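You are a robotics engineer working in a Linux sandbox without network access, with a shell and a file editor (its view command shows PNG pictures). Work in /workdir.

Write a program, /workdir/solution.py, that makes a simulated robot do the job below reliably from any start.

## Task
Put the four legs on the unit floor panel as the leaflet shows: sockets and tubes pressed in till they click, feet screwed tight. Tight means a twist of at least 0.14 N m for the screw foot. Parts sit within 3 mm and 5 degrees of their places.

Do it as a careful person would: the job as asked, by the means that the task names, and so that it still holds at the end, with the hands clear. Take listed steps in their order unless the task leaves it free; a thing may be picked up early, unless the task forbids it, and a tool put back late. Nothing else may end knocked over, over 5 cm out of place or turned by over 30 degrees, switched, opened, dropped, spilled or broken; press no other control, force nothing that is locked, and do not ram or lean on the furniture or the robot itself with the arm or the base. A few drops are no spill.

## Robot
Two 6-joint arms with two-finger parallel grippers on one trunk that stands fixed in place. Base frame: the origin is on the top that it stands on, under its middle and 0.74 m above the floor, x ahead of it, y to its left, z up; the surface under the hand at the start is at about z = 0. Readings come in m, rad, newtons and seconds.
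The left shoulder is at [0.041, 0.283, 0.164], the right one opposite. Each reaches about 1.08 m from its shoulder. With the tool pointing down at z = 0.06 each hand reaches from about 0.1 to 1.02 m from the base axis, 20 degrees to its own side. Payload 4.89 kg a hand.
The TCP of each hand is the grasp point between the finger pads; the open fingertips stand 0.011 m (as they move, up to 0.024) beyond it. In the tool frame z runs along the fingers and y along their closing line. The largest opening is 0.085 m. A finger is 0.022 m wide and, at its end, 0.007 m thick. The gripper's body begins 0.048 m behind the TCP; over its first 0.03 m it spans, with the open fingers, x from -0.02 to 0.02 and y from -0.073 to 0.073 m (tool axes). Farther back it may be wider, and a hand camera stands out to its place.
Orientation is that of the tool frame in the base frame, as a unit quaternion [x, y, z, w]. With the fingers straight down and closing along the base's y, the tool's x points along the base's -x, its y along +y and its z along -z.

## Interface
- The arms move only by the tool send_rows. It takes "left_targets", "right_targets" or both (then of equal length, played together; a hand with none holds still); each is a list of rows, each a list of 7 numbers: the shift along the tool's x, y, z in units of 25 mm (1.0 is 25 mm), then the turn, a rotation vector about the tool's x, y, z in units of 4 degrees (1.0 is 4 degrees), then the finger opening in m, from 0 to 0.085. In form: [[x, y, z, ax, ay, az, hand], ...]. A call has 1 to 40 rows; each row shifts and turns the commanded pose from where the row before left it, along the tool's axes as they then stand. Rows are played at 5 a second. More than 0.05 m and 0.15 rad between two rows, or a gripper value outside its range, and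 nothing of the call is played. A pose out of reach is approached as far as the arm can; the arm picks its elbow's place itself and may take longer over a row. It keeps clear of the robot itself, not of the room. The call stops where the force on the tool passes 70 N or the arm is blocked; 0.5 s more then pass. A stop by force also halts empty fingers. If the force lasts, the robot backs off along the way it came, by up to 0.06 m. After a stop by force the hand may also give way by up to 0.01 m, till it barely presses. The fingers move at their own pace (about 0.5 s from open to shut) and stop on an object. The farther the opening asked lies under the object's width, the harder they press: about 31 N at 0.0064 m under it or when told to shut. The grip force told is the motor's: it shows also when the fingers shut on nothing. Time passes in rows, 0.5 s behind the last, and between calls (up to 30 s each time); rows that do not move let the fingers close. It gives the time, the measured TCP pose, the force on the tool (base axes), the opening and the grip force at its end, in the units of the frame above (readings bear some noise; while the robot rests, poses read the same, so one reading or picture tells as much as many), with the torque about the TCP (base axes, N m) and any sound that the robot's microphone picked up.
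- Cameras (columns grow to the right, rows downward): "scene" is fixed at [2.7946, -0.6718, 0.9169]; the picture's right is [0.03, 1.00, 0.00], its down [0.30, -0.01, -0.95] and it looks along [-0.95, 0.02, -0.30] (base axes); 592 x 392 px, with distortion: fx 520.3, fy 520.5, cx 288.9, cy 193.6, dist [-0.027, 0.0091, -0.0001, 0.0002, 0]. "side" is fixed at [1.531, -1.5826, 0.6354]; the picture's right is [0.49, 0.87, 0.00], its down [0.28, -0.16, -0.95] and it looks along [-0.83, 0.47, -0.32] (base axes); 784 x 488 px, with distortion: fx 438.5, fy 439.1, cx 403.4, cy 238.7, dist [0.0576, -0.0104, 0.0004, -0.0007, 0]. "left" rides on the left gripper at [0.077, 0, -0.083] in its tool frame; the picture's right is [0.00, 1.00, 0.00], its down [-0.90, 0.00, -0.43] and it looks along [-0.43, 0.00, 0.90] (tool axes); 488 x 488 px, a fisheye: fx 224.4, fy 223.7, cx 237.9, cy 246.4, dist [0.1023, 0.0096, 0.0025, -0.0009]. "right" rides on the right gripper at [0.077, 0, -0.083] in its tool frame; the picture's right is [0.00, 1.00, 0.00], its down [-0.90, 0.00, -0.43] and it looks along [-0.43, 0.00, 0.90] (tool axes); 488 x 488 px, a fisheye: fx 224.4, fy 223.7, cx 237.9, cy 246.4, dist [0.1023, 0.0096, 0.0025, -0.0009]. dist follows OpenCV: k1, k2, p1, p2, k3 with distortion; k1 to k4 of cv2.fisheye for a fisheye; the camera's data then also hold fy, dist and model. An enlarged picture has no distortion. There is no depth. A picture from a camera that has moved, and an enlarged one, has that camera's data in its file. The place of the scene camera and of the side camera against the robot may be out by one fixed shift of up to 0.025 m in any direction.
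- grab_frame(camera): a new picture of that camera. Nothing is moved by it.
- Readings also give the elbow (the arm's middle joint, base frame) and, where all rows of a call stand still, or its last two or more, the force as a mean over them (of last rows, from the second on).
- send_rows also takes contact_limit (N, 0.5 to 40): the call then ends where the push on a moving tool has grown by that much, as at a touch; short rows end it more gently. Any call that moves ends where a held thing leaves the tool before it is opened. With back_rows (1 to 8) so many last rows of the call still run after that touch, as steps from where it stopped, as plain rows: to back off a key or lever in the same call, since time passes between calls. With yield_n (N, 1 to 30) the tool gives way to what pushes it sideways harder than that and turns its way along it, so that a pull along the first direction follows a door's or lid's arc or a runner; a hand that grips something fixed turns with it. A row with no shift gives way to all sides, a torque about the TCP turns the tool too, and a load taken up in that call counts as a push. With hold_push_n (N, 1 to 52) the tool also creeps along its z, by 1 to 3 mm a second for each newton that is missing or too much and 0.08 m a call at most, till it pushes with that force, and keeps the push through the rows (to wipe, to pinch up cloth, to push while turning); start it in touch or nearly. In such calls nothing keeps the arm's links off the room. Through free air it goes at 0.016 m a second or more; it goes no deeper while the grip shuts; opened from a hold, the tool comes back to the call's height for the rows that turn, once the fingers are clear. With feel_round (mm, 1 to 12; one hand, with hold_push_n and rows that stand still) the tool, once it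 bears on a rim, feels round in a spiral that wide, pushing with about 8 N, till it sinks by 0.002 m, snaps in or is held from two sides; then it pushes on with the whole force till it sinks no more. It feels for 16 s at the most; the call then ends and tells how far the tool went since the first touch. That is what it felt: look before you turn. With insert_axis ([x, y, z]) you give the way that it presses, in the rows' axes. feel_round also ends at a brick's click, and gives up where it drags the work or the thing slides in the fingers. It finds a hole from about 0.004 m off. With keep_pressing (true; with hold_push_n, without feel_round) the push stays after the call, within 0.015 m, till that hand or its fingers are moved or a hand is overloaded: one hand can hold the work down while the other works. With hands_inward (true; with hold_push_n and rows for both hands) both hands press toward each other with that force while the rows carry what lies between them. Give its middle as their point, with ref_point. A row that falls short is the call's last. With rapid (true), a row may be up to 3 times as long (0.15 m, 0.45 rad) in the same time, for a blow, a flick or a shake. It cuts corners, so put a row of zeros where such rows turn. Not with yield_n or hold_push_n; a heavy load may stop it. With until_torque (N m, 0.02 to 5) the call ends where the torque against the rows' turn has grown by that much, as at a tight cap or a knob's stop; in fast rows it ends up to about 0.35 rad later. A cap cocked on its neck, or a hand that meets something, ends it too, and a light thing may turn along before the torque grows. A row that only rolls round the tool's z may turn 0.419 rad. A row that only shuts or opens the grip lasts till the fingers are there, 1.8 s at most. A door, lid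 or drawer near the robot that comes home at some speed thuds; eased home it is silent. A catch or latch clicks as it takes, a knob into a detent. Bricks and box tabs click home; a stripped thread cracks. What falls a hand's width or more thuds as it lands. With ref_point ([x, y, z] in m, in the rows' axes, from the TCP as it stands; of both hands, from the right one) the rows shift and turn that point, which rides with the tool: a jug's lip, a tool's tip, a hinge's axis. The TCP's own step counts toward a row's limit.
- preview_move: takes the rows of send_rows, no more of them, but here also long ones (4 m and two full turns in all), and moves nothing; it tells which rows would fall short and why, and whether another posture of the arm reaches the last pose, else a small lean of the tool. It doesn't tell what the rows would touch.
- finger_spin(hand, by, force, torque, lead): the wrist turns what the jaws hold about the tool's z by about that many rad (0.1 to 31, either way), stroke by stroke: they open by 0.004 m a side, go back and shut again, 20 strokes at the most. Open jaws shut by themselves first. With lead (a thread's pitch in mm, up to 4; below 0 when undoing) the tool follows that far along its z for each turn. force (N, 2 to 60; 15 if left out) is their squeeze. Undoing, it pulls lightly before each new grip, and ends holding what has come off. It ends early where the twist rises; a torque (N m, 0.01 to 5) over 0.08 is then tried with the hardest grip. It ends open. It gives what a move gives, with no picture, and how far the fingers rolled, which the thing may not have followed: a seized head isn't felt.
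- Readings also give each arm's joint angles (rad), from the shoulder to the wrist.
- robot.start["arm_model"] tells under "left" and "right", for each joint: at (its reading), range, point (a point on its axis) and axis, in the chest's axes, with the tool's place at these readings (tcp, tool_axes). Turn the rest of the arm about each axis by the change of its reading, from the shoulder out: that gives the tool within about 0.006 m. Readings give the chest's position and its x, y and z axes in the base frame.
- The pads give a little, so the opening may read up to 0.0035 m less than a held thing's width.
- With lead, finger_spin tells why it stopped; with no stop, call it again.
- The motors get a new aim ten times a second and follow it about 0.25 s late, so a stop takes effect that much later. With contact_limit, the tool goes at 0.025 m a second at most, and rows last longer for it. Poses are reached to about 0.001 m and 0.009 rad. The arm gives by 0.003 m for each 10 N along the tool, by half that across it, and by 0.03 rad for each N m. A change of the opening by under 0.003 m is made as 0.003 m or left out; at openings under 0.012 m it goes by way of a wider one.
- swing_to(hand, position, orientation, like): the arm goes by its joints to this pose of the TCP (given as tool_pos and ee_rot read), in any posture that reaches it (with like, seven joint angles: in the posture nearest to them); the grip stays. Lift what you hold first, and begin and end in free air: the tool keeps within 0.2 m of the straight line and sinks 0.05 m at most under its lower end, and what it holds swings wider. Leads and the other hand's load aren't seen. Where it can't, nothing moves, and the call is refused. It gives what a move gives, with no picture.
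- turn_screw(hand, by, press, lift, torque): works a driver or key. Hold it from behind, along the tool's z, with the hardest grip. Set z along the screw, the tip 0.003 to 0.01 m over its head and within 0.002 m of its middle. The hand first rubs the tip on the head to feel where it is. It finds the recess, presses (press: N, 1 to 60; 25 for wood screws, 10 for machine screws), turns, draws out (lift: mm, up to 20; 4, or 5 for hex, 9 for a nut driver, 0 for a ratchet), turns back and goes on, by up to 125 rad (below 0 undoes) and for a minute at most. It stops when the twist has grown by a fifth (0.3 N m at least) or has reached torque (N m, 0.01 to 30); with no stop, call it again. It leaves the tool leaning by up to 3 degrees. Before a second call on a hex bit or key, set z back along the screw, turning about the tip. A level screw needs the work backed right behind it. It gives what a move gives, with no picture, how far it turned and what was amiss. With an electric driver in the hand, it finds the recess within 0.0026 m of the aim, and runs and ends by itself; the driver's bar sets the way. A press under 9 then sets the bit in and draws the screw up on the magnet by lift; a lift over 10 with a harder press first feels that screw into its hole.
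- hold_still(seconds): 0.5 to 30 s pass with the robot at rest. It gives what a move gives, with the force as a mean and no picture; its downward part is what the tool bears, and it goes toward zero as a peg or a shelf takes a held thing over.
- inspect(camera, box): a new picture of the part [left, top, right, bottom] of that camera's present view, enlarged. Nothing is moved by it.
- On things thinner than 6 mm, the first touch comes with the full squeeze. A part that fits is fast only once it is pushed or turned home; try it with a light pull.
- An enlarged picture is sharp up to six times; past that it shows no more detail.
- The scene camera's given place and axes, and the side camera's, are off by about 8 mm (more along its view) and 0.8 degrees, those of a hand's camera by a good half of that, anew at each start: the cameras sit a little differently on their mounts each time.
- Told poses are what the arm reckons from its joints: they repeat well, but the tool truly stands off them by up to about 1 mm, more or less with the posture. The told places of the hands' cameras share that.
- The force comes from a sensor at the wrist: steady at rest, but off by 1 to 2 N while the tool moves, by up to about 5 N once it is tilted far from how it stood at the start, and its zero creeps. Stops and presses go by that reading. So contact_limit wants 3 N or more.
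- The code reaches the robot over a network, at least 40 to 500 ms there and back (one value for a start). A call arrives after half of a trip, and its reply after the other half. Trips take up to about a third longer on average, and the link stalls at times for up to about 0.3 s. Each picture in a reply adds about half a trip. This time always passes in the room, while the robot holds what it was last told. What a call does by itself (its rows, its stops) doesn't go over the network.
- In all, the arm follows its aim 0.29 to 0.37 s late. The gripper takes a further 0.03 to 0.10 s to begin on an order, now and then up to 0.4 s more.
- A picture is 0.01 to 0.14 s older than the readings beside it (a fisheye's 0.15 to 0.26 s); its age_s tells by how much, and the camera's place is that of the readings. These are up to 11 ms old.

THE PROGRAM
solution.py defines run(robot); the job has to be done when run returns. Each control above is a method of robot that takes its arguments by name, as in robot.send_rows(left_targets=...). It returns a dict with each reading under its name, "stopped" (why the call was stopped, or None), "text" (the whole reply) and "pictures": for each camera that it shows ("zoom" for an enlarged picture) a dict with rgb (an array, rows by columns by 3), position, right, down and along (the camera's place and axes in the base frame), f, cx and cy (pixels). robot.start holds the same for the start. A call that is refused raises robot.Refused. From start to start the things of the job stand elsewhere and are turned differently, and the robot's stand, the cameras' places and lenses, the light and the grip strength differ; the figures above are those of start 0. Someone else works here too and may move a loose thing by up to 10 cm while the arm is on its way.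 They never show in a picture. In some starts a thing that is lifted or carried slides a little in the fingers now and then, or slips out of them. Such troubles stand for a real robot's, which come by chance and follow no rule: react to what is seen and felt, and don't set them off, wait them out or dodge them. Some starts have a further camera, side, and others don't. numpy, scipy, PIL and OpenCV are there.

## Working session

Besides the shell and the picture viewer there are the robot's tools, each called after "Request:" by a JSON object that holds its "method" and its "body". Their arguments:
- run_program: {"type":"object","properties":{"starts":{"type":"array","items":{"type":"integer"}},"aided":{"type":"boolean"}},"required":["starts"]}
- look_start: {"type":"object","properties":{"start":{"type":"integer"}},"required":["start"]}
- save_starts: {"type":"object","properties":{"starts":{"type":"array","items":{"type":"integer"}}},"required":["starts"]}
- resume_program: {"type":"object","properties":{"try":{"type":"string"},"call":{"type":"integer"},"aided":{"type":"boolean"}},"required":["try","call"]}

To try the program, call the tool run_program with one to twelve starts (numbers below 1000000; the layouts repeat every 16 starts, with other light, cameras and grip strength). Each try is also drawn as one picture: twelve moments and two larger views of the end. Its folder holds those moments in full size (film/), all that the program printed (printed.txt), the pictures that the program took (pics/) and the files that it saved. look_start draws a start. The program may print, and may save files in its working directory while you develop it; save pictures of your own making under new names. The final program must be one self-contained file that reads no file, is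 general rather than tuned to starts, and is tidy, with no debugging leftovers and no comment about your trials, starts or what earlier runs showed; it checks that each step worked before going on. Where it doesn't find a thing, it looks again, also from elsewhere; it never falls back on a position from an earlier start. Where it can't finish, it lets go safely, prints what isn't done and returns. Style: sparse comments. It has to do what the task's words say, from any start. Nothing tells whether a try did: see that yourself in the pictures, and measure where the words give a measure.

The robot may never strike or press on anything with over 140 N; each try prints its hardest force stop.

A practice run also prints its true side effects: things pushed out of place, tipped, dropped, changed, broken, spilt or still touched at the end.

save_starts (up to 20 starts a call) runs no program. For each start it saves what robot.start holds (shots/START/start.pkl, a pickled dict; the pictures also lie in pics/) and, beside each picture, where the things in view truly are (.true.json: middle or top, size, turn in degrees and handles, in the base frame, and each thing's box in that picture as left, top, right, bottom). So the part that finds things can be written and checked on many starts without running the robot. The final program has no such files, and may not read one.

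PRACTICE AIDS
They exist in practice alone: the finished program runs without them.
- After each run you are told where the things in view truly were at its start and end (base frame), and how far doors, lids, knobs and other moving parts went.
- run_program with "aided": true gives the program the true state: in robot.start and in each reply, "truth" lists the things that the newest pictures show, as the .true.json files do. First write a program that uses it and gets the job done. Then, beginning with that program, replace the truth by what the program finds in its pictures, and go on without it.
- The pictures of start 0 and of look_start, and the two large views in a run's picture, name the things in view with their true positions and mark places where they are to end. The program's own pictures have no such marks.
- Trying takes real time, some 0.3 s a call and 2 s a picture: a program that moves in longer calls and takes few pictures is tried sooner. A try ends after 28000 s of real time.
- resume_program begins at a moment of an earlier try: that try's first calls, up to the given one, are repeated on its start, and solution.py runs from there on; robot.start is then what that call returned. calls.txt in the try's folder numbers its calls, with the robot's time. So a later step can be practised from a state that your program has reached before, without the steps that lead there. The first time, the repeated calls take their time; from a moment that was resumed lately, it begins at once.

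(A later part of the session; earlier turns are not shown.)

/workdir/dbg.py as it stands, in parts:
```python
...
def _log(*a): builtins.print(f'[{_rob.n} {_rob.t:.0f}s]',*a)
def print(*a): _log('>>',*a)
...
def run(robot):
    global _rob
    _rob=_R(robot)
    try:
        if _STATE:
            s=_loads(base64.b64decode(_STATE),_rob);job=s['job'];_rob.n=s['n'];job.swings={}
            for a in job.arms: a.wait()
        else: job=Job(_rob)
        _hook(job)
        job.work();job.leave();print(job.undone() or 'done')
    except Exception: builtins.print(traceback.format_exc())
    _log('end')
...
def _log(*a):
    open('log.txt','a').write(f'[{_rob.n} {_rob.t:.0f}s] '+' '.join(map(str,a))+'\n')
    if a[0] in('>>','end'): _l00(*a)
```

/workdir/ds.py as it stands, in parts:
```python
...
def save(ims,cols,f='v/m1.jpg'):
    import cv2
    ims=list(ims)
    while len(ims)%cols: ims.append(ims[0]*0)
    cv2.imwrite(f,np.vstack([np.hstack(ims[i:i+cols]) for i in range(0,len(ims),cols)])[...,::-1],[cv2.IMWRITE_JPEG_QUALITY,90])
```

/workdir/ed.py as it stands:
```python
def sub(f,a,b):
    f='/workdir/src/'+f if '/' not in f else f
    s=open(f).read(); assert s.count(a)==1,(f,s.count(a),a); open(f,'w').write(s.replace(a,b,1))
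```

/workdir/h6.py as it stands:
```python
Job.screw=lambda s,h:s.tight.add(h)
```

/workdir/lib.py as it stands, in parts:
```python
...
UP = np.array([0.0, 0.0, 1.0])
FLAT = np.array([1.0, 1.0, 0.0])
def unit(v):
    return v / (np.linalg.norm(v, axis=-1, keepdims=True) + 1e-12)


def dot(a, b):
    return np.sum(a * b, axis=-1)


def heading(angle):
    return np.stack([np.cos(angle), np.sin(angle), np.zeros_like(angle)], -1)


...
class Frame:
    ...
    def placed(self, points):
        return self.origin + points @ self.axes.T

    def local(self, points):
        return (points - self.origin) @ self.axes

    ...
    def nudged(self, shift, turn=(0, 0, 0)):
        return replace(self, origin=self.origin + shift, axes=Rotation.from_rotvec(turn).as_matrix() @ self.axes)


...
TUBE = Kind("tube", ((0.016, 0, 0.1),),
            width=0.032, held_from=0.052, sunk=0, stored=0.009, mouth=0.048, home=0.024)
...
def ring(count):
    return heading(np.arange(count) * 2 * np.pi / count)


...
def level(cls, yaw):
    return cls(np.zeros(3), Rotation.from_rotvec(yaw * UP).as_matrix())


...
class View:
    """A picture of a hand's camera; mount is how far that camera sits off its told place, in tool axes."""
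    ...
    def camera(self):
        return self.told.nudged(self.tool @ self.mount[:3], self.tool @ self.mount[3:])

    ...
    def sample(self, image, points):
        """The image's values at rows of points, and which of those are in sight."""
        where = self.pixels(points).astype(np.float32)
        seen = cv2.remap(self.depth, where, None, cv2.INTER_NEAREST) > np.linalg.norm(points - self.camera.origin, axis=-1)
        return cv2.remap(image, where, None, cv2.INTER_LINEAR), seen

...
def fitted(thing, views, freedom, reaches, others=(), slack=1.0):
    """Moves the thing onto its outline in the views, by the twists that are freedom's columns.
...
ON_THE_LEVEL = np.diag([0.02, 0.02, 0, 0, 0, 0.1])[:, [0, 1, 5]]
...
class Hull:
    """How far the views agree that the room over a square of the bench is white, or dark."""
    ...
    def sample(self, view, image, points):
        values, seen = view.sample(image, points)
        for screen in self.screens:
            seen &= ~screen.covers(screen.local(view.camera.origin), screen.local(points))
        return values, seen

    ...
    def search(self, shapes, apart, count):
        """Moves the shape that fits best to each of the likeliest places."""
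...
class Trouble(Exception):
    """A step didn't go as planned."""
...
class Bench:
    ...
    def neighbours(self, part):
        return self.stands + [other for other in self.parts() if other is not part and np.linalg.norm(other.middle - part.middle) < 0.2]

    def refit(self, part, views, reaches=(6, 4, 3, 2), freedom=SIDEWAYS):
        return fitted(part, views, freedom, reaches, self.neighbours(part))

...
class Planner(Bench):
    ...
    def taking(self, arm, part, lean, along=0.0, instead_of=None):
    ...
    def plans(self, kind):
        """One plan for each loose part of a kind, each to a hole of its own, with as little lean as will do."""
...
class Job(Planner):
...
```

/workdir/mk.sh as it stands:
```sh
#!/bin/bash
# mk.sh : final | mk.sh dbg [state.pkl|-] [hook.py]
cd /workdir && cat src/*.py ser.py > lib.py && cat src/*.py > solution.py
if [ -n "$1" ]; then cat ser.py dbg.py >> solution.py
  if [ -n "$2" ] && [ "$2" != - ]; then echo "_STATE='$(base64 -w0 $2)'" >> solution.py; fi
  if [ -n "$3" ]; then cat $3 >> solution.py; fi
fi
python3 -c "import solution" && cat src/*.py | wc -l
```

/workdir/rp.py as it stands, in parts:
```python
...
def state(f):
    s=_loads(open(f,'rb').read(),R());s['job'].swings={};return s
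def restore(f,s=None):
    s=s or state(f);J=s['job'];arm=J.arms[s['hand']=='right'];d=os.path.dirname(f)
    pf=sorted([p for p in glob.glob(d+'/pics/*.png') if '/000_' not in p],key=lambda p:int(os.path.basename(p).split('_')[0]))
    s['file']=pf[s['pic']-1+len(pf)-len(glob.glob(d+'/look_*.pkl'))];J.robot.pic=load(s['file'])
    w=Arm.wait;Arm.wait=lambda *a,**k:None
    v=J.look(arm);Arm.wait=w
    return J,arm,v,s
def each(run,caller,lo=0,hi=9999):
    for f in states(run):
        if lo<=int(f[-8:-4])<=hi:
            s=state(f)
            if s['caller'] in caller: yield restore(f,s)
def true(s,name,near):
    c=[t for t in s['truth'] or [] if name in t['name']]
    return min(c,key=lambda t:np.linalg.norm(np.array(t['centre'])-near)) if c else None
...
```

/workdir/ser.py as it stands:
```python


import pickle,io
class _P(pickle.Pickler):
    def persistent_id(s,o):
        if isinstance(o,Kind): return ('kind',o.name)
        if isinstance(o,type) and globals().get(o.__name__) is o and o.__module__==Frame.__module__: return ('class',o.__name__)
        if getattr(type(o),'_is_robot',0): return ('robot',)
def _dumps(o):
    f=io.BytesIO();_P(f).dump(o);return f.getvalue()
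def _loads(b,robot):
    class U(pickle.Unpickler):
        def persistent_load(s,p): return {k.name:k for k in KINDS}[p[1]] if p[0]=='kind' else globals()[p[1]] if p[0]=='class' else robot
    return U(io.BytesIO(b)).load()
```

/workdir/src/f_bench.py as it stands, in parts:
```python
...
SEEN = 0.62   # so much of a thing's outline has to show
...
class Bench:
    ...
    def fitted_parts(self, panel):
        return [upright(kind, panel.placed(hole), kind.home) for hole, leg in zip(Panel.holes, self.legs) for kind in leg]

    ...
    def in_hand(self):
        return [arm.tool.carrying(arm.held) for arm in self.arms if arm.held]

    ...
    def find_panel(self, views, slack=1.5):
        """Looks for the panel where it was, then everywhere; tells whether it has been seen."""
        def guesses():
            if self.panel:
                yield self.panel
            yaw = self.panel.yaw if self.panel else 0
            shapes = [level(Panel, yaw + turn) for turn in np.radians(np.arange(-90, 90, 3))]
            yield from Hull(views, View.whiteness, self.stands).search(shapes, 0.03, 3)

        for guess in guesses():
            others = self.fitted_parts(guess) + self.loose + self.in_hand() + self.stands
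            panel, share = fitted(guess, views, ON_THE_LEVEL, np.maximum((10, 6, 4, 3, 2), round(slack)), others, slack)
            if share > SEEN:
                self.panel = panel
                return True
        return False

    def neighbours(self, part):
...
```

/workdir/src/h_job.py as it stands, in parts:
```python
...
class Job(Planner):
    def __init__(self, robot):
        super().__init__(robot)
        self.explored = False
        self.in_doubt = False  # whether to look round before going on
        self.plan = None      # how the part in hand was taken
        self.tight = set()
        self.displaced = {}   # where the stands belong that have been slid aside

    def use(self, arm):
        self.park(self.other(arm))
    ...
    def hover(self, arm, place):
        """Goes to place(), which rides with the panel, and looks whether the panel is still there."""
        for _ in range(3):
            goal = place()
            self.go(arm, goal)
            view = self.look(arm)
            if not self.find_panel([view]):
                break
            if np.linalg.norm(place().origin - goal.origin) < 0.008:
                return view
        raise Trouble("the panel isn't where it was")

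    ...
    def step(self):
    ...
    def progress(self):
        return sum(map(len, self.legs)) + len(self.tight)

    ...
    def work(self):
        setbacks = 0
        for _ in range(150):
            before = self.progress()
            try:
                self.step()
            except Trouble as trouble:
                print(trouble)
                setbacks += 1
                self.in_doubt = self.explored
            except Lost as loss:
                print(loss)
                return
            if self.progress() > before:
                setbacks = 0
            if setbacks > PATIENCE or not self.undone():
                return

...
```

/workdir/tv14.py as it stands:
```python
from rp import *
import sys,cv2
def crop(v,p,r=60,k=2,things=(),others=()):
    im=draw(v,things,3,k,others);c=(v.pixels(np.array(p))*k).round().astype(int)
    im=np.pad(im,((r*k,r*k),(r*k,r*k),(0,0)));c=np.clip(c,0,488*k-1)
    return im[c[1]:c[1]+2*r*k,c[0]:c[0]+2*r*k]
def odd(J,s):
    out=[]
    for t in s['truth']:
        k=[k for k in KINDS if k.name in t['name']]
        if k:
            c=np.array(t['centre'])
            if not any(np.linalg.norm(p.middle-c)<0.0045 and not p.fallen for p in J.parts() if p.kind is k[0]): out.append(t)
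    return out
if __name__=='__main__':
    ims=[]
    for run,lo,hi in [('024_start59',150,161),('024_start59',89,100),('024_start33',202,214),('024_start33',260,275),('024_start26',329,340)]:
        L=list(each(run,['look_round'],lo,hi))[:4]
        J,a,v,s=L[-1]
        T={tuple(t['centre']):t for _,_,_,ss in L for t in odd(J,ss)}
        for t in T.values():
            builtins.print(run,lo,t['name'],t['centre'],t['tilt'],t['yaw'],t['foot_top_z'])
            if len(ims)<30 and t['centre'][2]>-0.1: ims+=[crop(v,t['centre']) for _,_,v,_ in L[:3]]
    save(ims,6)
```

View /workdir/v/m1.jpg

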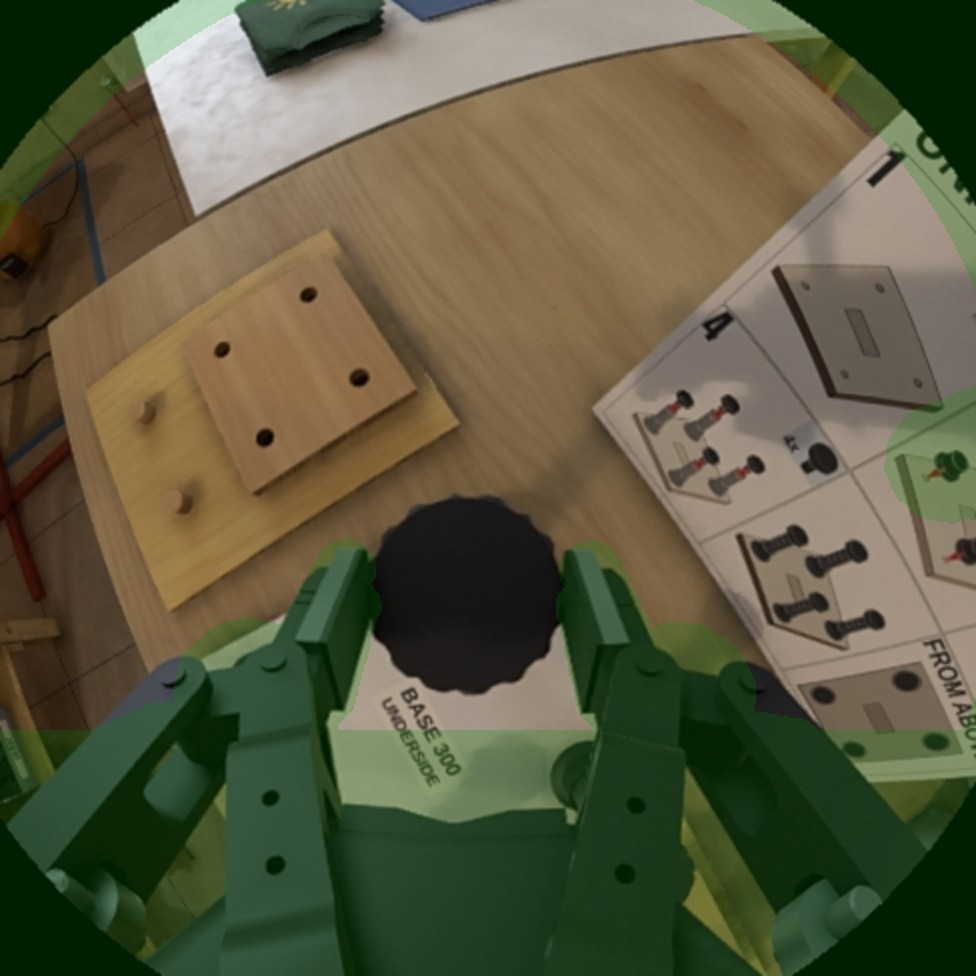

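```bash
cd /workdir && cat > e9.py <<'EOF'
from ed import sub
sub('f_bench.py','''        """Looks for the panel where it was, then everywhere; tells whether it has been seen."""
        def guesses():
            if self.panel:
                yield self.panel
            yaw = self.panel.yaw if self.panel else 0
            shapes = [level(Panel, yaw + turn) for turn in np.radians(np.arange(-90, 90, 3))]
            yield from Hull(views, View.whiteness, self.stands).search(shapes, 0.03, 3)

        for guess in guesses():
            others = self.fitted_parts(guess) + self.loose + self.in_hand() + self.stands
            panel, share = fitted(guess, views, ON_THE_LEVEL, np.maximum((10, 6, 4, 3, 2), round(slack)), others, slack)
            if share > SEEN:
                self.panel = panel
                return True
        return False
''','''        """Looks for the panel where it was and, if it is gone, everywhere; tells whether it has been seen."""
        def fit(guess):
            others = self.fitted_parts(guess) + self.loose + self.in_hand() + self.stands
            return fitted(guess, views, ON_THE_LEVEL, np.maximum((10, 6, 4, 3, 2), round(slack)), others, slack)

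        panel, share = fit(self.panel) if self.panel else (level(Panel, 0), 0)
        if share < SEEN and len(views) > 1:
            shapes = [level(Panel, panel.yaw + turn) for turn in np.radians(np.arange(-90, 90, 3))]
            finds = map(fit, Hull(views, View.whiteness, self.stands).search(shapes, 0.03, 3))
            panel, share = next((find for find in finds if find[1] > SEEN), (None, 0))
        if share > SEEN:
            self.panel = panel
        return share > SEEN
''')
sub('h_job.py','''        self.in_doubt = False  # whether to look round before going on
        self.plan = None      # how the part in hand was taken
        self.tight = set()
        self.displaced = {}   # where the stands belong that have been slid aside
''','''        self.in_doubt = False   # whether to look round before going on
        self.reassured = False  # whether the last step was such a look
        self.plan = None        # how the part in hand was taken
        self.tight = set()
        self.displaced = {}     # where the stands belong that have been slid aside
''')
sub('h_job.py','''            if not self.find_panel([view]):
                break
''','''            if not self.find_panel([view]) and not self.reassured:
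                break
''')
sub('h_job.py','''raise Trouble("the panel isn't where it was")''','''raise Trouble("the panel doesn't show where it was")''')
sub('h_job.py','''            before = self.progress()
            try:
                self.step()
''','''            before, surveying = self.progress(), self.in_doubt
            try:
                self.step()
''')
sub('h_job.py','''            if self.progress() > before:
''','''            self.reassured = surveying
            if self.progress() > before:
''')
EOF
python3 e9.py; sed -i "s/job.swings={}/job.swings={};job.reassured=False/" dbg.py; ls runs/035_start152/step_* | head -4; ./mk.sh dbg runs/035_start152/step_0473.pkl h6.py
```

```text
runs/035_start152/step_0435.pkl
runs/035_start152/step_0447.pkl
runs/035_start152/step_0473.pkl
runs/035_start152/step_0484.pkl
1574
```

Request:
{"method": "resume_program", "body": {"try": "runs/035_start152", "call": 473, "aided": true}}

```text
start 152: the program ran to its end; ended at 1279 s after 64 calls; force stops 0; side effects: none; picture: runs/036_start152/film.png
truly, at the start (base frame, m): unit floor panel middle [0.543, -0.056, 0.009], turned 134.0 degrees; leg socket middle [0.742, -0.381, 0.032], turned 138.0 degrees; leg tube middle [0.87, -0.24, 0.059], turned 138.0 degrees; screw foot middle [0.31, 0.046, 0.037], turned 133.0 degrees; leg socket middle [0.668, -0.314, 0.032], turned 138.0 degrees; leg tube middle [0.448, 0.176, 0.059], turned 133.0 degrees; screw foot middle [0.242, 0.118, 0.037], turned 133.0 degrees; leg socket middle [0.804, -0.313, 0.032], turned 138.0 degrees; leg tube middle [0.795, -0.173, 0.059], turned 138.0 degrees; screw foot middle [0.377, 0.109, 0.037], turned 133.0 degrees; leg socket middle [0.73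, -0.246, 0.032], turned 138.0 degrees; leg tube middle [0.379, 0.249, 0.059], turned 133.0 degrees; screw foot middle [0.308, 0.181, 0.037], turned 133.0 degrees; unit floor leaflet middle [0.254, -0.283, 0.133], turned 140.0 degrees; unit floor parts board middle [0.348, 0.151, 0.023], turned 133.0 degrees
truly, at the end (base frame, m): unit floor panel middle [0.543, -0.055, 0.009], turned 134.0 degrees; leg socket middle [0.536, -0.186, 0.027], turned 47.0 degrees; leg tube middle [0.536, -0.186, 0.074], turned 109.0 degrees; screw foot middle [0.536, -0.186, 0.128], turned 29.0 degrees; leg socket middle [0.411, -0.056, 0.027], turned 137.0 degrees; leg tube middle [0.411, -0.056, 0.074], turned 102.0 degrees; screw foot middle [0.411, -0.056, 0.128], turned 133.0 degrees; leg socket middle [0.673, -0.055, 0.027], turned 40.0 degrees; leg tube middle [0.673, -0.055, 0.074], turned 140.0 degrees; screw foot middle [0.673, -0.055, 0.128], turned 134.0 degrees; leg socket middle [0.549, 0.075, 0.027], turned 153.0 degrees; leg tube middle [0.549, 0.075, 0.074], turned 119.0 degrees; screw foot middle [0.549, 0.075, 0.128], turned 131.0 degrees
truly, parts that move: brown spares box tuck flap turns from 90 (shut) to 0 (open) degrees: -0 at the start, -0 to -0 on the way, -0 at the end
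[478 1137s] >> the foot isn't where it was
[537 1278s] >> done
[537 1278s] end
```

```bash
cd /workdir && head -12 runs/036_start152/log.txt | cut -c1-170; cat > tv32.py <<'EOF'
from tv14 import *
J,arm,v,s=restore(sys.argv[1])
part=[p for p in J.loose if p.fallen][0]
seen,sh=J.refit(part,[v],(10,7,5,3,2));builtins.print(sh,seen.origin-part.origin,true(s,part.kind.name,part.middle),part.middle)
save([crop(v,part.middle,70,3,[part],J.neighbours(part)),crop(v,part.middle,70,3,[seen],J.neighbours(part))],2)
EOF
python3 tv32.py runs/036_start152/look_0478.pkl
```

```text
[475 1125s] pick foot [0.295  0.12   0.0642] right spin 165 lean -35 hole 3 cost 1.85
[478 1137s] >> the foot isn't where it was
[480 1142s]    r cont=10 p=[0.3651 0.103  0.2245] F=[-1.9 -1.2 -0.5] Tz=-0.13 w=0.0851  
[480 1142s] survey [0.3651 0.103  0.    ]
[492 1159s] find_astray 4 [0.37 0.1 ] [0, 0, 1] ('foot', array([0.301, 0.138, 0.064]), array([0.88, 0.1 , 0.46]), 155, 'err [-0.4 -0.  -0.4] tilt 63')
[504 1190s] find_astray 8 [0.3  0.14] [0, 0, 1] ('foot', array([0.301, 0.138, 0.064]), array([0.88, 0.09, 0.46]), 241, 'err [-0.4  0.1 -0. ] tilt 63')
[504 1190s] pick foot [0.3006 0.1381 0.064 ] right spin 0 lean 35 hole 3 cost 2.00
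[515 1226s] hold err [0.1 0.7 0.6] tilt 1 
[517 1232s]    r cont=5 p=[ 0.5292 -0.1833  0.1631] F=[-0.3 -0.3 -1.9] Tz=-0.03 w=0.054 the force on the tool changed by as  
[519 1235s] pick foot [0.3768 0.1092 0.037 ] left spin 330 lean -0 hole 0 cost 0.53
[531 1262s] hold err [0.4 0.6 0.2] tilt 0 
[533 1268s]    l cont=5 p=[ 0.673  -0.0552  0.1602] F=[ 0.4 -1.5  1.6] Tz=0.0 w=0.0536 the force on the tool changed by as  
0.13846153846153847 [-0.    -0.003  0.   ] {'name': 'screw foot', 'centre': [0.301, 0.138, 0.064], 'size': [0.054, 0.054, 0.048], 'yaw': 73.0, 'tilt': 63, 'foot_top_z': [0.019, 0.109]} [0.295 0.12  0.064]
```

View /workdir/v/m1.jpg

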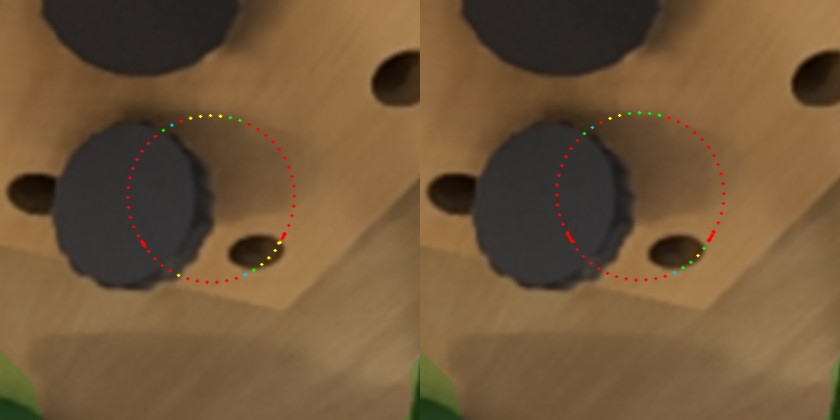

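```bash
cd /workdir && cat h5.py > h7.py && cat >> h7.py <<'EOF'
_pk2=Job.pick
def _pick2(s,p):
    _pk2(s,p)
    if _rng.random()<0.15:
        d=_rng.uniform(0.02,0.1)*heading(np.float64(_rng.uniform(0,7)));s.panel=s.panel.nudged(d,_rng.uniform(-.2,.2)*UP);_log('>>','PANEL',d)
Job.pick=_pick2
EOF
./mk.sh dbg - h7.py
```

```text
1574
```

Request:
{"method": "run_program", "body": {"starts": [145,147,148,149], "aided": true}}

```text
start 145: the program ran to its end; ended at 970 s after 422 calls; force stops 0; side effects: none; picture: runs/037_start145/film.png
truly, at the start (base frame, m): unit floor panel middle [0.496, -0.081, 0.009], turned 130.0 degrees; leg socket middle [0.716, -0.357, 0.032], turned 133.0 degrees; leg tube middle [0.856, -0.229, 0.059], turned 133.0 degrees; screw foot middle [0.293, 0.06, 0.037], turned 135.0 degrees; leg socket middle [0.649, -0.284, 0.032], turned 133.0 degrees; leg tube middle [0.428, 0.194, 0.059], turned 135.0 degrees; screw foot middle [0.223, 0.131, 0.037], turned 135.0 degrees; leg socket middle [0.784, -0.295, 0.032], turned 133.0 degrees; leg tube middle [0.789, -0.155, 0.059], turned 133.0 degrees; screw foot middle [0.359, 0.125, 0.037], turned 135.0 degrees; leg socket middle [0.716, -0.221, 0.032], turned 133.0 degrees; leg tube middle [0.357, 0.265, 0.059], turned 135.0 degrees; screw foot middle [0.288, 0.196, 0.037], turned 135.0 degrees; unit floor parts board middle [0.756, -0.253, 0.013], turned 133.0 degrees; unit floor leaflet middle [0.315, -0.345, 0.133], turned 122.0 degrees; unit floor parts board middle [0.329, 0.166, 0.023], turned 135.0 degrees
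truly, at the end (base frame, m): unit floor panel middle [0.494, -0.082, 0.009], turned 130.0 degrees; leg socket middle [0.478, -0.213, 0.027], turned 147.0 degrees; leg tube middle [0.624, -0.092, 0.074], turned 148.0 degrees; screw foot middle [0.478, -0.213, 0.128], turned 135.0 degrees; leg socket middle [0.363, -0.074, 0.027], turned 163.0 degrees; leg tube middle [0.509, 0.047, 0.074], turned 148.0 degrees; screw foot middle [0.363, -0.074, 0.128], turned 140.0 degrees; leg socket middle [0.624, -0.092, 0.027], turned 133.0 degrees; leg tube middle [0.478, -0.213, 0.074], turned 113.0 degrees; screw foot middle [0.624, -0.092, 0.128], turned 120.0 degrees; leg socket middle [0.509, 0.047, 0.027], turned 161.0 degrees; leg tube middle [0.363, -0.074, 0.074], turned 105.0 degrees; screw foot middle [0.509, 0.047, 0.128], turned 137.0 degrees
truly, parts that move: brown spares box tuck flap turns from 90 (shut) to 0 (open) degrees: -0 at the start, -0 to -0 on the way, -0 at the end
[146 324s] >> PANEL [-0.0309  0.0921  0.    ]
[149 327s] >> the panel doesn't show where it was
[180 392s] >> the tube has left
[232 516s] >> the tube has left
[300 678s] >> the foot has left
[351 804s] >> the foot has left
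[422 970s] >> done
[422 970s] end

start 147: the program ran to its end; ended at 999 s after 446 calls; force stops 0; side effects: none; picture: runs/037_start147/film.png
truly, at the start (base frame, m): unit floor panel middle [0.512, -0.099, 0.009], turned 137.0 degrees; leg socket middle [0.735, -0.37, 0.032], turned 137.0 degrees; leg tube middle [0.866, -0.231, 0.059], turned 137.0 degrees; screw foot middle [0.293, 0.06, 0.037], turned 135.0 degrees; leg socket middle [0.663, -0.301, 0.032], turned 137.0 degrees; leg tube middle [0.428, 0.194, 0.059], turned 135.0 degrees; screw foot middle [0.223, 0.131, 0.037], turned 135.0 degrees; leg socket middle [0.799, -0.303, 0.032], turned 137.0 degrees; leg tube middle [0.793, -0.163, 0.059], turned 137.0 degrees; screw foot middle [0.359, 0.125, 0.037], turned 135.0 degrees; leg socket middle [0.726, -0.234, 0.032], turned 137.0 degrees; leg tube middle [0.357, 0.265, 0.059], turned 135.0 degrees; screw foot middle [0.288, 0.196, 0.037], turned 135.0 degrees; unit floor parts board middle [0.329, 0.166, 0.023], turned 135.0 degrees; unit floor leaflet middle [0.301, -0.331, 0.133], turned 120.0 degrees; unit floor parts board middle [0.768, -0.263, 0.013], turned 137.0 degrees
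truly, at the end (base frame, m): unit floor panel middle [0.512, -0.099, 0.009], turned 137.0 degrees; leg socket middle [0.512, -0.231, 0.027], turned 84.0 degrees; leg tube middle [0.866, -0.231, 0.059], turned 137.0 degrees; screw foot middle [0.293, 0.06, 0.037], turned 135.0 degrees; leg socket middle [0.38, -0.108, 0.027], turned 173.0 degrees; leg tube middle [0.51, 0.031, 0.075], turned 88.0 degrees; screw foot middle [0.223, 0.131, 0.037], turned 135.0 degrees; leg socket middle [0.642, -0.092, 0.027], turned -179.0 degrees; leg tube middle [0.793, -0.163, 0.059], turned 137.0 degrees; screw foot middle [0.359, 0.125, 0.037], turned 135.0 degrees; leg socket middle [0.51, 0.031, 0.027], turned 176.0 degrees; leg tube middle [0.357, 0.264, 0.059], turned 136.0 degrees; screw foot middle [0.288, 0.196, 0.037], turned 135.0 degrees
[82 168s] >> the socket has left
[132 282s] >> the socket has left
[180 387s] >> PANEL [-0.0175  0.0146  0.    ]
[181 391s] >> the socket has left
[231 509s] >> PANEL [-0.0613 -0.0222  0.    ]
[234 513s] >> the panel doesn't show where it was
[344 767s] >> the tube has left
[378 863s] >> no free way for the left arm
[391 885s] >> no free way for the left arm
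[403 908s] >> no free way for the left arm
[415 932s] >> no free way for the left arm
[427 955s] >> no free way for the left arm
[439 979s] >> no free way for the left arm
[446 999s] >> ['legs without their tube: 4', 'legs without their foot: 4', 'feet not tight: 4']
[446 999s] end

start 148: the program ran to its end; ended at 1692 s after 637 calls; force stops 0; side effects: none; picture: runs/037_start148/film.png
truly, at the start (base frame, m): unit floor panel middle [0.55, -0.032, 0.009], turned 133.0 degrees; leg socket middle [0.74, -0.376, 0.032], turned 133.0 degrees; leg tube middle [0.878, -0.246, 0.059], turned 133.0 degrees; screw foot middle [0.286, 0.068, 0.037], turned 133.0 degrees; leg socket middle [0.671, -0.304, 0.032], turned 133.0 degrees; leg tube middle [0.425, 0.197, 0.059], turned 133.0 degrees; screw foot middle [0.218, 0.141, 0.037], turned 133.0 degrees; leg socket middle [0.807, -0.313, 0.032], turned 133.0 degrees; leg tube middle [0.809, -0.173, 0.059], turned 133.0 degrees; screw foot middle [0.353, 0.131, 0.037], turned 133.0 degrees; leg socket middle [0.738, -0.241, 0.032], turned 133.0 degrees; leg tube middle [0.357, 0.271, 0.059], turned 133.0 degrees; screw foot middle [0.285, 0.204, 0.037], turned 133.0 degrees; unit floor leaflet middle [0.297, -0.318, 0.133], turned 120.0 degrees; unit floor parts board middle [0.778, -0.271, 0.013], turned 133.0 degrees; unit floor parts board middle [0.325, 0.173, 0.023], turned 133.0 degrees
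truly, at the end (base frame, m): unit floor panel middle [0.55, -0.028, 0.009], turned 134.0 degrees; leg socket middle [0.544, -0.16, 0.027], turned 164.0 degrees; leg tube middle [0.68, -0.028, 0.074], turned 165.0 degrees; screw foot middle [0.68, -0.028, 0.128], turned 32.0 degrees; leg socket middle [0.419, -0.03, 0.027], turned 165.0 degrees; leg tube middle [0.419, -0.03, 0.074], turned 95.0 degrees; screw foot middle [0.544, -0.16, 0.128], turned 125.0 degrees; leg socket middle [0.68, -0.028, 0.027], turned 150.0 degrees; leg tube middle [0.544, -0.16, 0.074], turned 119.0 degrees; screw foot middle [0.419, -0.03, 0.128], turned 107.0 degrees; leg socket middle [0.555, 0.102, 0.027], turned 162.0 degrees; leg tube middle [0.555, 0.102, 0.074], turned 119.0 degrees; screw foot middle [0.555, 0.102, 0.128], turned -103.0 degrees
[113 261s] >> PANEL [-0.0209 -0.014   0.    ]
[150 346s] >> the tube has left
[252 594s] >> the foot has left
[284 682s] >> PANEL [0.0371 0.0081 0.    ]
[314 814s] >> the foot doesn't go in
[347 906s] >> PANEL [ 0.0492 -0.0018  0.    ]
[377 1015s] >> the foot doesn't go in
[426 1146s] >> the foot has left
[541 1445s] >> the foot has left
[593 1577s] >> the foot has left
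[637 1692s] >> done
[637 1692s] end

start 149: the program ran to its end; ended at 1475 s after 645 calls; force stops 0; side effects: uf tube0 on the floor; picture: runs/037_start149/film.png
truly, at the start (base frame, m): unit floor panel middle [0.508, -0.095, 0.009], turned 140.0 degrees; leg socket middle [0.732, -0.378, 0.032], turned 135.0 degrees; leg tube middle [0.867, -0.244, 0.059], turned 135.0 degrees; screw foot middle [0.293, 0.06, 0.037], turned 135.0 degrees; leg socket middle [0.662, -0.307, 0.032], turned 135.0 degrees; leg tube middle [0.428, 0.194, 0.059], turned 135.0 degrees; screw foot middle [0.223, 0.131, 0.037], turned 135.0 degrees; leg socket middle [0.797, -0.313, 0.032], turned 135.0 degrees; leg tube middle [0.796, -0.173, 0.059], turned 135.0 degrees; screw foot middle [0.359, 0.125, 0.037], turned 135.0 degrees; leg socket middle [0.727, -0.242, 0.032], turned 135.0 degrees; leg tube middle [0.357, 0.265, 0.059], turned 135.0 degrees; screw foot middle [0.288, 0.196, 0.037], turned 135.0 degrees; unit floor parts board middle [0.329, 0.166, 0.023], turned 135.0 degrees; unit floor leaflet middle [0.306, -0.366, 0.133], turned 121.0 degrees; unit floor parts board middle [0.768, -0.272, 0.013], turned 135.0 degrees
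truly, at the end (base frame, m): unit floor panel middle [0.507, -0.094, 0.009], turned 140.0 degrees; leg socket middle [0.514, -0.225, 0.027], turned 45.0 degrees; leg tube middle [1.009, 0.108, -0.725], turned -17.0 degrees; screw foot middle [0.293, 0.06, 0.037], turned 135.0 degrees; leg socket middle [0.376, -0.109, 0.027], turned 135.0 degrees; leg tube middle [0.376, -0.109, 0.074], turned 97.0 degrees; screw foot middle [0.223, 0.131, 0.037], turned 135.0 degrees; leg socket middle [0.636, -0.079, 0.027], turned 150.0 degrees; leg tube middle [0.514, -0.225, 0.074], turned 120.0 degrees; screw foot middle [0.359, 0.125, 0.037], turned 135.0 degrees; leg socket middle [0.498, 0.036, 0.027], turned 152.0 degrees; leg tube middle [0.498, 0.036, 0.074], turned 106.0 degrees; screw foot middle [0.288, 0.196, 0.037], turned 135.0 degrees
[98 199s] >> the socket has left the left hand
[147 307s] >> PANEL [-0.0527 -0.0201  0.    ]
[148 309s] >> the socket has left
[234 493s] >> the tube has left
[300 639s] >> the tube has left
[643 1462s] >> nowhere to be seen: tube
[645 1475s] >> ['legs without their tube: 1', 'legs without their foot: 4', 'feet not tight: 4']
[645 1475s] end
```

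```bash
cd /workdir && grep -A9 'DROP tube' runs/037_start147/log.txt | cut -c1-190 | head -12; echo; grep -B3 -A22 'PANEL \[0.0371' runs/037_start148/log.txt | cut -c1-190; echo; grep -B1 -A2 'DROP tube' runs/037_start149/log.txt | cut -c1-190;  grep -B3 -A8 'has left the left' runs/037_start149/log.txt | cut -c1-190
```

```text
[343 766s] >> DROP tube [0.5096 0.0302 0.138 ]
[344 767s] >> the tube has left
[346 771s]    l cont=10 p=[0.5095 0.0297 0.2118] F=[ 0.3  0.1 -1.1] Tz=-0.03 w=0.0742  
[346 771s] survey [0.5095 0.0297 0.    ]
[358 790s] find_astray 4 [0.51 0.03] [0, 1, 0] ('tube', array([0.51 , 0.03 , 0.073]), array([0., 0., 1.]), 138, 'err [-0.1 -1.2 -2.3] tilt 0')
[371 820s] find_astray 8 [0.51 0.03] [0, 1, 0] ('tube', array([0.51 , 0.03 , 0.073]), array([ 0.,  0., -1.]), 315, 'err [-0.2 -1.1 -1.8] tilt 0')
[371 820s] pick tube [0.3563 0.2656 0.059 ] left spin 0 lean -0 hole 1 cost 0.16
[378 863s] >> no free way for the left arm
[379 866s]    l cont=10 p=[0.3567 0.2643 0.1947] F=[ 0.3  0.3 -0.9] Tz=0.01 w=0.0317  
[379 866s] survey [0.3567 0.2643 0.    ]

[265 618s] find_astray 4 [ 0.42 -0.03] [0, 0, 1] ('foot', array([0.367, 0.017, 0.026]), array([ 0.25, -0.38,  0.89]), 204, 'err [-3.9  7.   2. ] tilt 0')
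[277 650s] find_astray 8 [0.37 0.02] [0, 0, 1] ('foot', array([0.371, 0.011, 0.024]), array([0., 0., 1.]), 315, 'err [ 0.3  0.9 -0.2] tilt 0')
[277 650s] pick foot [0.3713 0.0109 0.0238] left spin 315 lean -0 hole 3 cost 0.41
[284 682s] >> PANEL [0.0371 0.0081 0.    ]
[288 690s] hold err [-0.1  0.8  0.1] tilt 2 
[290 698s]    l cont=5 p=[ 0.6008 -0.1496  0.147 ] F=[ 0.  -0.2  0.5] Tz=0.01 w=0.0533  
[291 700s]    l hold=8 p=[ 0.6006 -0.1497  0.1289] F=[-0.3  0.2  0.3] Tz=0.02 w=0.0533  
[292 721s]    l hold=8 feel=4 p=[ 0.6007 -0.1493  0.074 ] F=[-2.8 -1.2  8.6] Tz=0.0 w=0.0533  ['left : [0.0005, 0.0004, -0.0001]']
[296 728s] hold err [-1.1  0.   0.6] tilt 1 corrected by [-0.4  0.  -0.4] [ 0.027 -0.     0.   ]
[298 736s]    l cont=5 p=[ 0.6004 -0.15    0.1452] F=[ 0.2 -0.5  0.3] Tz=0.01 w=0.0533  
[299 738s]    l hold=8 p=[ 0.6007 -0.1492  0.1268] F=[0.1 0.1 0. ] Tz=0.02 w=0.0533  
[300 759s]    l hold=8 feel=4 p=[ 0.5996 -0.1484  0.0742] F=[ 0.2 -2.5  7.4] Tz=0.03 w=0.0533  ['left : [-0.0005, 0.0004, -0.0001]']
[304 766s] hold err [-0.9  0.7  0. ] tilt 2 corrected by [ 0.3  0.  -0.1] [-0.006 -0.    -0.   ]
[306 774s]    l cont=5 p=[ 0.6017 -0.1498  0.1448] F=[-0.4  0.2  0.2] Tz=0.03 w=0.0533  
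[307 776s]    l hold=8 p=[ 0.6015 -0.1497  0.1262] F=[-0.1  0.1  0.3] Tz=0.02 w=0.0533  
[308 797s]    l hold=8 feel=4 p=[ 0.6016 -0.1505  0.0742] F=[ 0.2 -1.2  7.5] Tz=0.02 w=0.0533  ['left : [-0.0007, -0.0001, 0.0]']
[309 801s] lay [0.3716 0.0107 0.0238] [0. 0. 1.]
[312 812s]    l cont=4 p=[0.3719 0.0103 0.0563] F=[-0.5 -0.2  1.4] Tz=0.03 w=0.0533 the force on the tool changed by as  
[314 814s] >> the foot doesn't go in
[316 819s]    l cont=10 p=[0.3713 0.0108 0.1753] F=[-0.2  0.1 -0.5] Tz=0.01 w=0.0848  
[316 819s] survey [0.3713 0.0108 0.    ]
[328 841s] find_astray 4 [0.37 0.01] [0, 0, 1] ('foot', array([0.377, 0.008, 0.026]), array([-0.22,  0.16,  0.96]), 184, 'err [ 4.2 -2.   1.5] tilt 0')
[340 874s] find_astray 8 [0.38 0.01] [0, 0, 1] ('foot', array([0.374, 0.011, 0.024]), array([0., 0., 1.]), 254, 'err [0.5 0.6 0.1] tilt 0')
[340 874s] pick foot [0.3735 0.0106 0.0241] left spin 315 lean -0 hole 3 cost 0.41
[347 906s] >> PANEL [ 0.0492 -0.0018  0.    ]
[351 913s] hold err [-0.1  0.5 -0.6] tilt 1 

[225 476s] pick tube [0.4262 0.1969 0.059 ] left spin 345 lean -0 hole 2 cost 0.20
[233 491s] >> DROP tube [0.4086 0.0801 0.168 ]
[234 493s]    l  p=[0.3997 0.0226 0.1921] F=[ 0.2 -0.4 -0.1] Tz=0.01 w=0.0508  ['heard: thud']
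[234 493s] >> the tube has left
--
[290 621s] pick tube [ 0.8681 -0.245   0.059 ] left spin 315 lean 45 hole 0 cost 3.29
[299 636s] >> DROP tube [ 0.6984 -0.1239  0.1551]
[300 639s]    l  p=[ 0.6426 -0.0885  0.1892] F=[-0.2  0.2  1.4] Tz=-0.02 w=0.0504  ['heard: thud']
[300 639s] >> the tube has left
[88 179s]    l hold=24 p=[ 0.3737 -0.1075  0.0497] F=[-4.   5.3 23.7] Tz=0.0 w=0.04  ['heard: snap']
[90 182s] pick socket [ 0.726  -0.2427  0.032 ] left spin 330 lean 15 hole 1 cost 1.10
[98 199s]    l  p=[0.5194 0.0083 0.1266] F=[-0.2  0.   0.3] Tz=-0.01 w=0.0 the held thing left the tool; the co 
[98 199s] >> the socket has left the left hand
[100 203s]    l cont=10 p=[0.5189 0.0083 0.1768] F=[-0.3 -0.1  0.1] Tz=-0.01 w=0.022  
[100 203s] survey [0.5189 0.0083 0.    ]
[112 223s] find_astray 4 [0.52 0.01] [1, 0, 0] ('socket', array([ 0.551, -0.028,  0.037]), array([0., 0., 1.]), 293, 'err [ 0.5 -0.7 -2.3] tilt 0')
[125 253s] find_astray 8 [ 0.55 -0.03] [1, 0, 0] ('socket', array([ 0.552, -0.027,  0.038]), array([0., 0., 1.]), 498, 'err [ 0.7 -0.2 -1.2] tilt 0')
[125 253s] pick socket [ 0.5517 -0.0272  0.0378] left spin 330 lean -0 hole 1 cost 0.02
[135 283s] hold err [ 0.6 -0.9 -1.4] tilt 1 
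[137 288s]    l cont=5 p=[0.4995 0.0348 0.0484] F=[ 0.  -0.1  1.2] Tz=0.0 w=0.0404 the force on the tool changed by as  
[138 291s]    l hold=24 p=[0.4999 0.0343 0.0467] F=[-6.5  3.6 24.5] Tz=0.09 w=0.0404  ['heard: snap']
```

```bash
cd /workdir && cat > tv33.py <<'EOF'
from tv14 import *
J=state('runs/037_start147/step_0371.pkl')['job']
part=[p for p in J.loose if p.fallen][0];builtins.print(part.middle,part.axes[:,2],part.bottom)
builtins.print([(p.part.fallen,p.cost,p.hole) for p in J.plans(TUBE)])
builtins.print([J.taking(a,part,0)[0].min() for a in J.arms])
L=list(each('037_start147',['look_round'],346,371))
save([crop(l[2],part.middle,50,3) for l in L],4)
out, heights = ring(36), np.arange(0.02, 0.0801, 0.001)
tube=part
points= tube.placed(TUBE.width / 2 * out[:, None] + heights[:, None] * UP)
for l in L:
    view=l[2]
    values, seen = view.sample(np.log(view.rgb.mean(2) + 5), points)
    facing = seen.all(1) & (dot(out, unit(tube.local(view.camera.origin)*FLAT)) > 0.6)
    if facing.any():
        g=np.abs(ndimage.gaussian_filter1d(values[facing].mean(0), 1.5, order=2));builtins.print(facing.sum(),g[:24].sum().round(3),g[-24:].sum().round(3))
EOF
python3 tv33.py
```

```text
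[0.224 0.13  0.037] [0. 0. 1.] 0.04735070435832413
[(False, np.float64(0.908408363068057), 0), (False, np.float64(0.16407982249048658), 1), (False, np.float64(3.879383764351044), 3), (True, inf, 0)]
[np.float64(0.29152797867283065), np.float64(0.2929064008776064)]
9 0.46 0.054
3 0.516 0.316
```

View /workdir/v/m1.jpg

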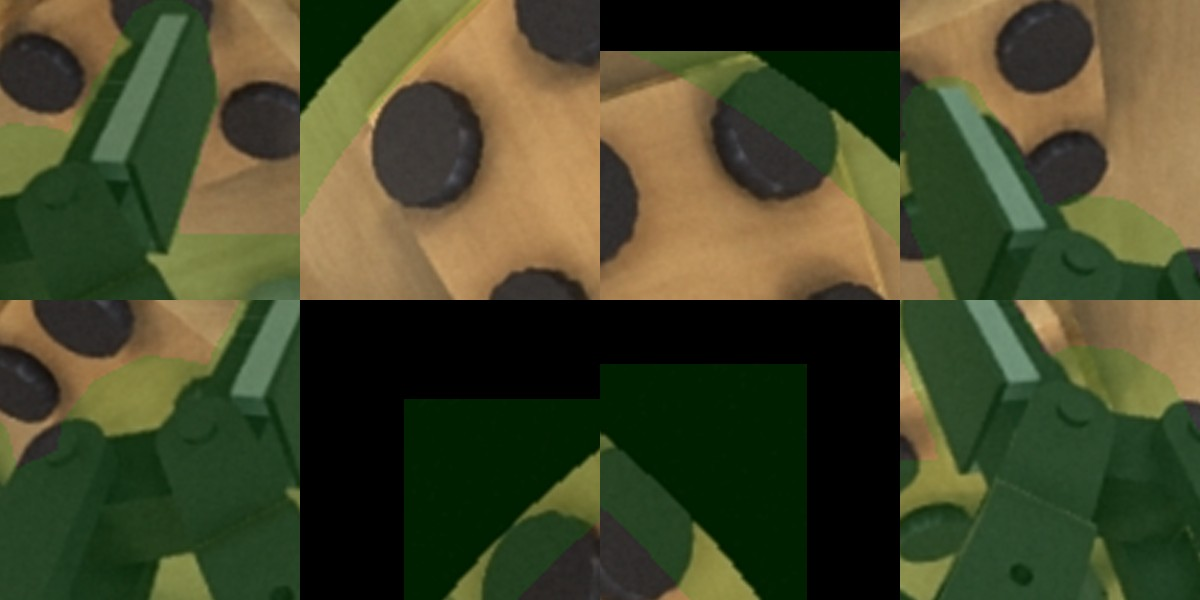

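```bash
cd /workdir && sed -i 's/if p.fallen\]/if p.fallen and p.kind is TUBE]/' tv33.py && python3 tv33.py
```

```text
[0.51  0.03  0.073] [ 0.  0. -1.] 0.023184888124796174
[(False, np.float64(0.908408363068057), 0), (False, np.float64(0.16407982249048658), 1), (False, np.float64(3.879383764351044), 3), (True, inf, 0)]
[np.float64(inf), np.float64(inf)]
11 0.094 0.091
11 0.108 0.119
11 0.196 0.138
11 0.121 0.094
10 0.051 0.245
10 0.152 0.141
11 0.065 0.198
10 0.069 0.183
```

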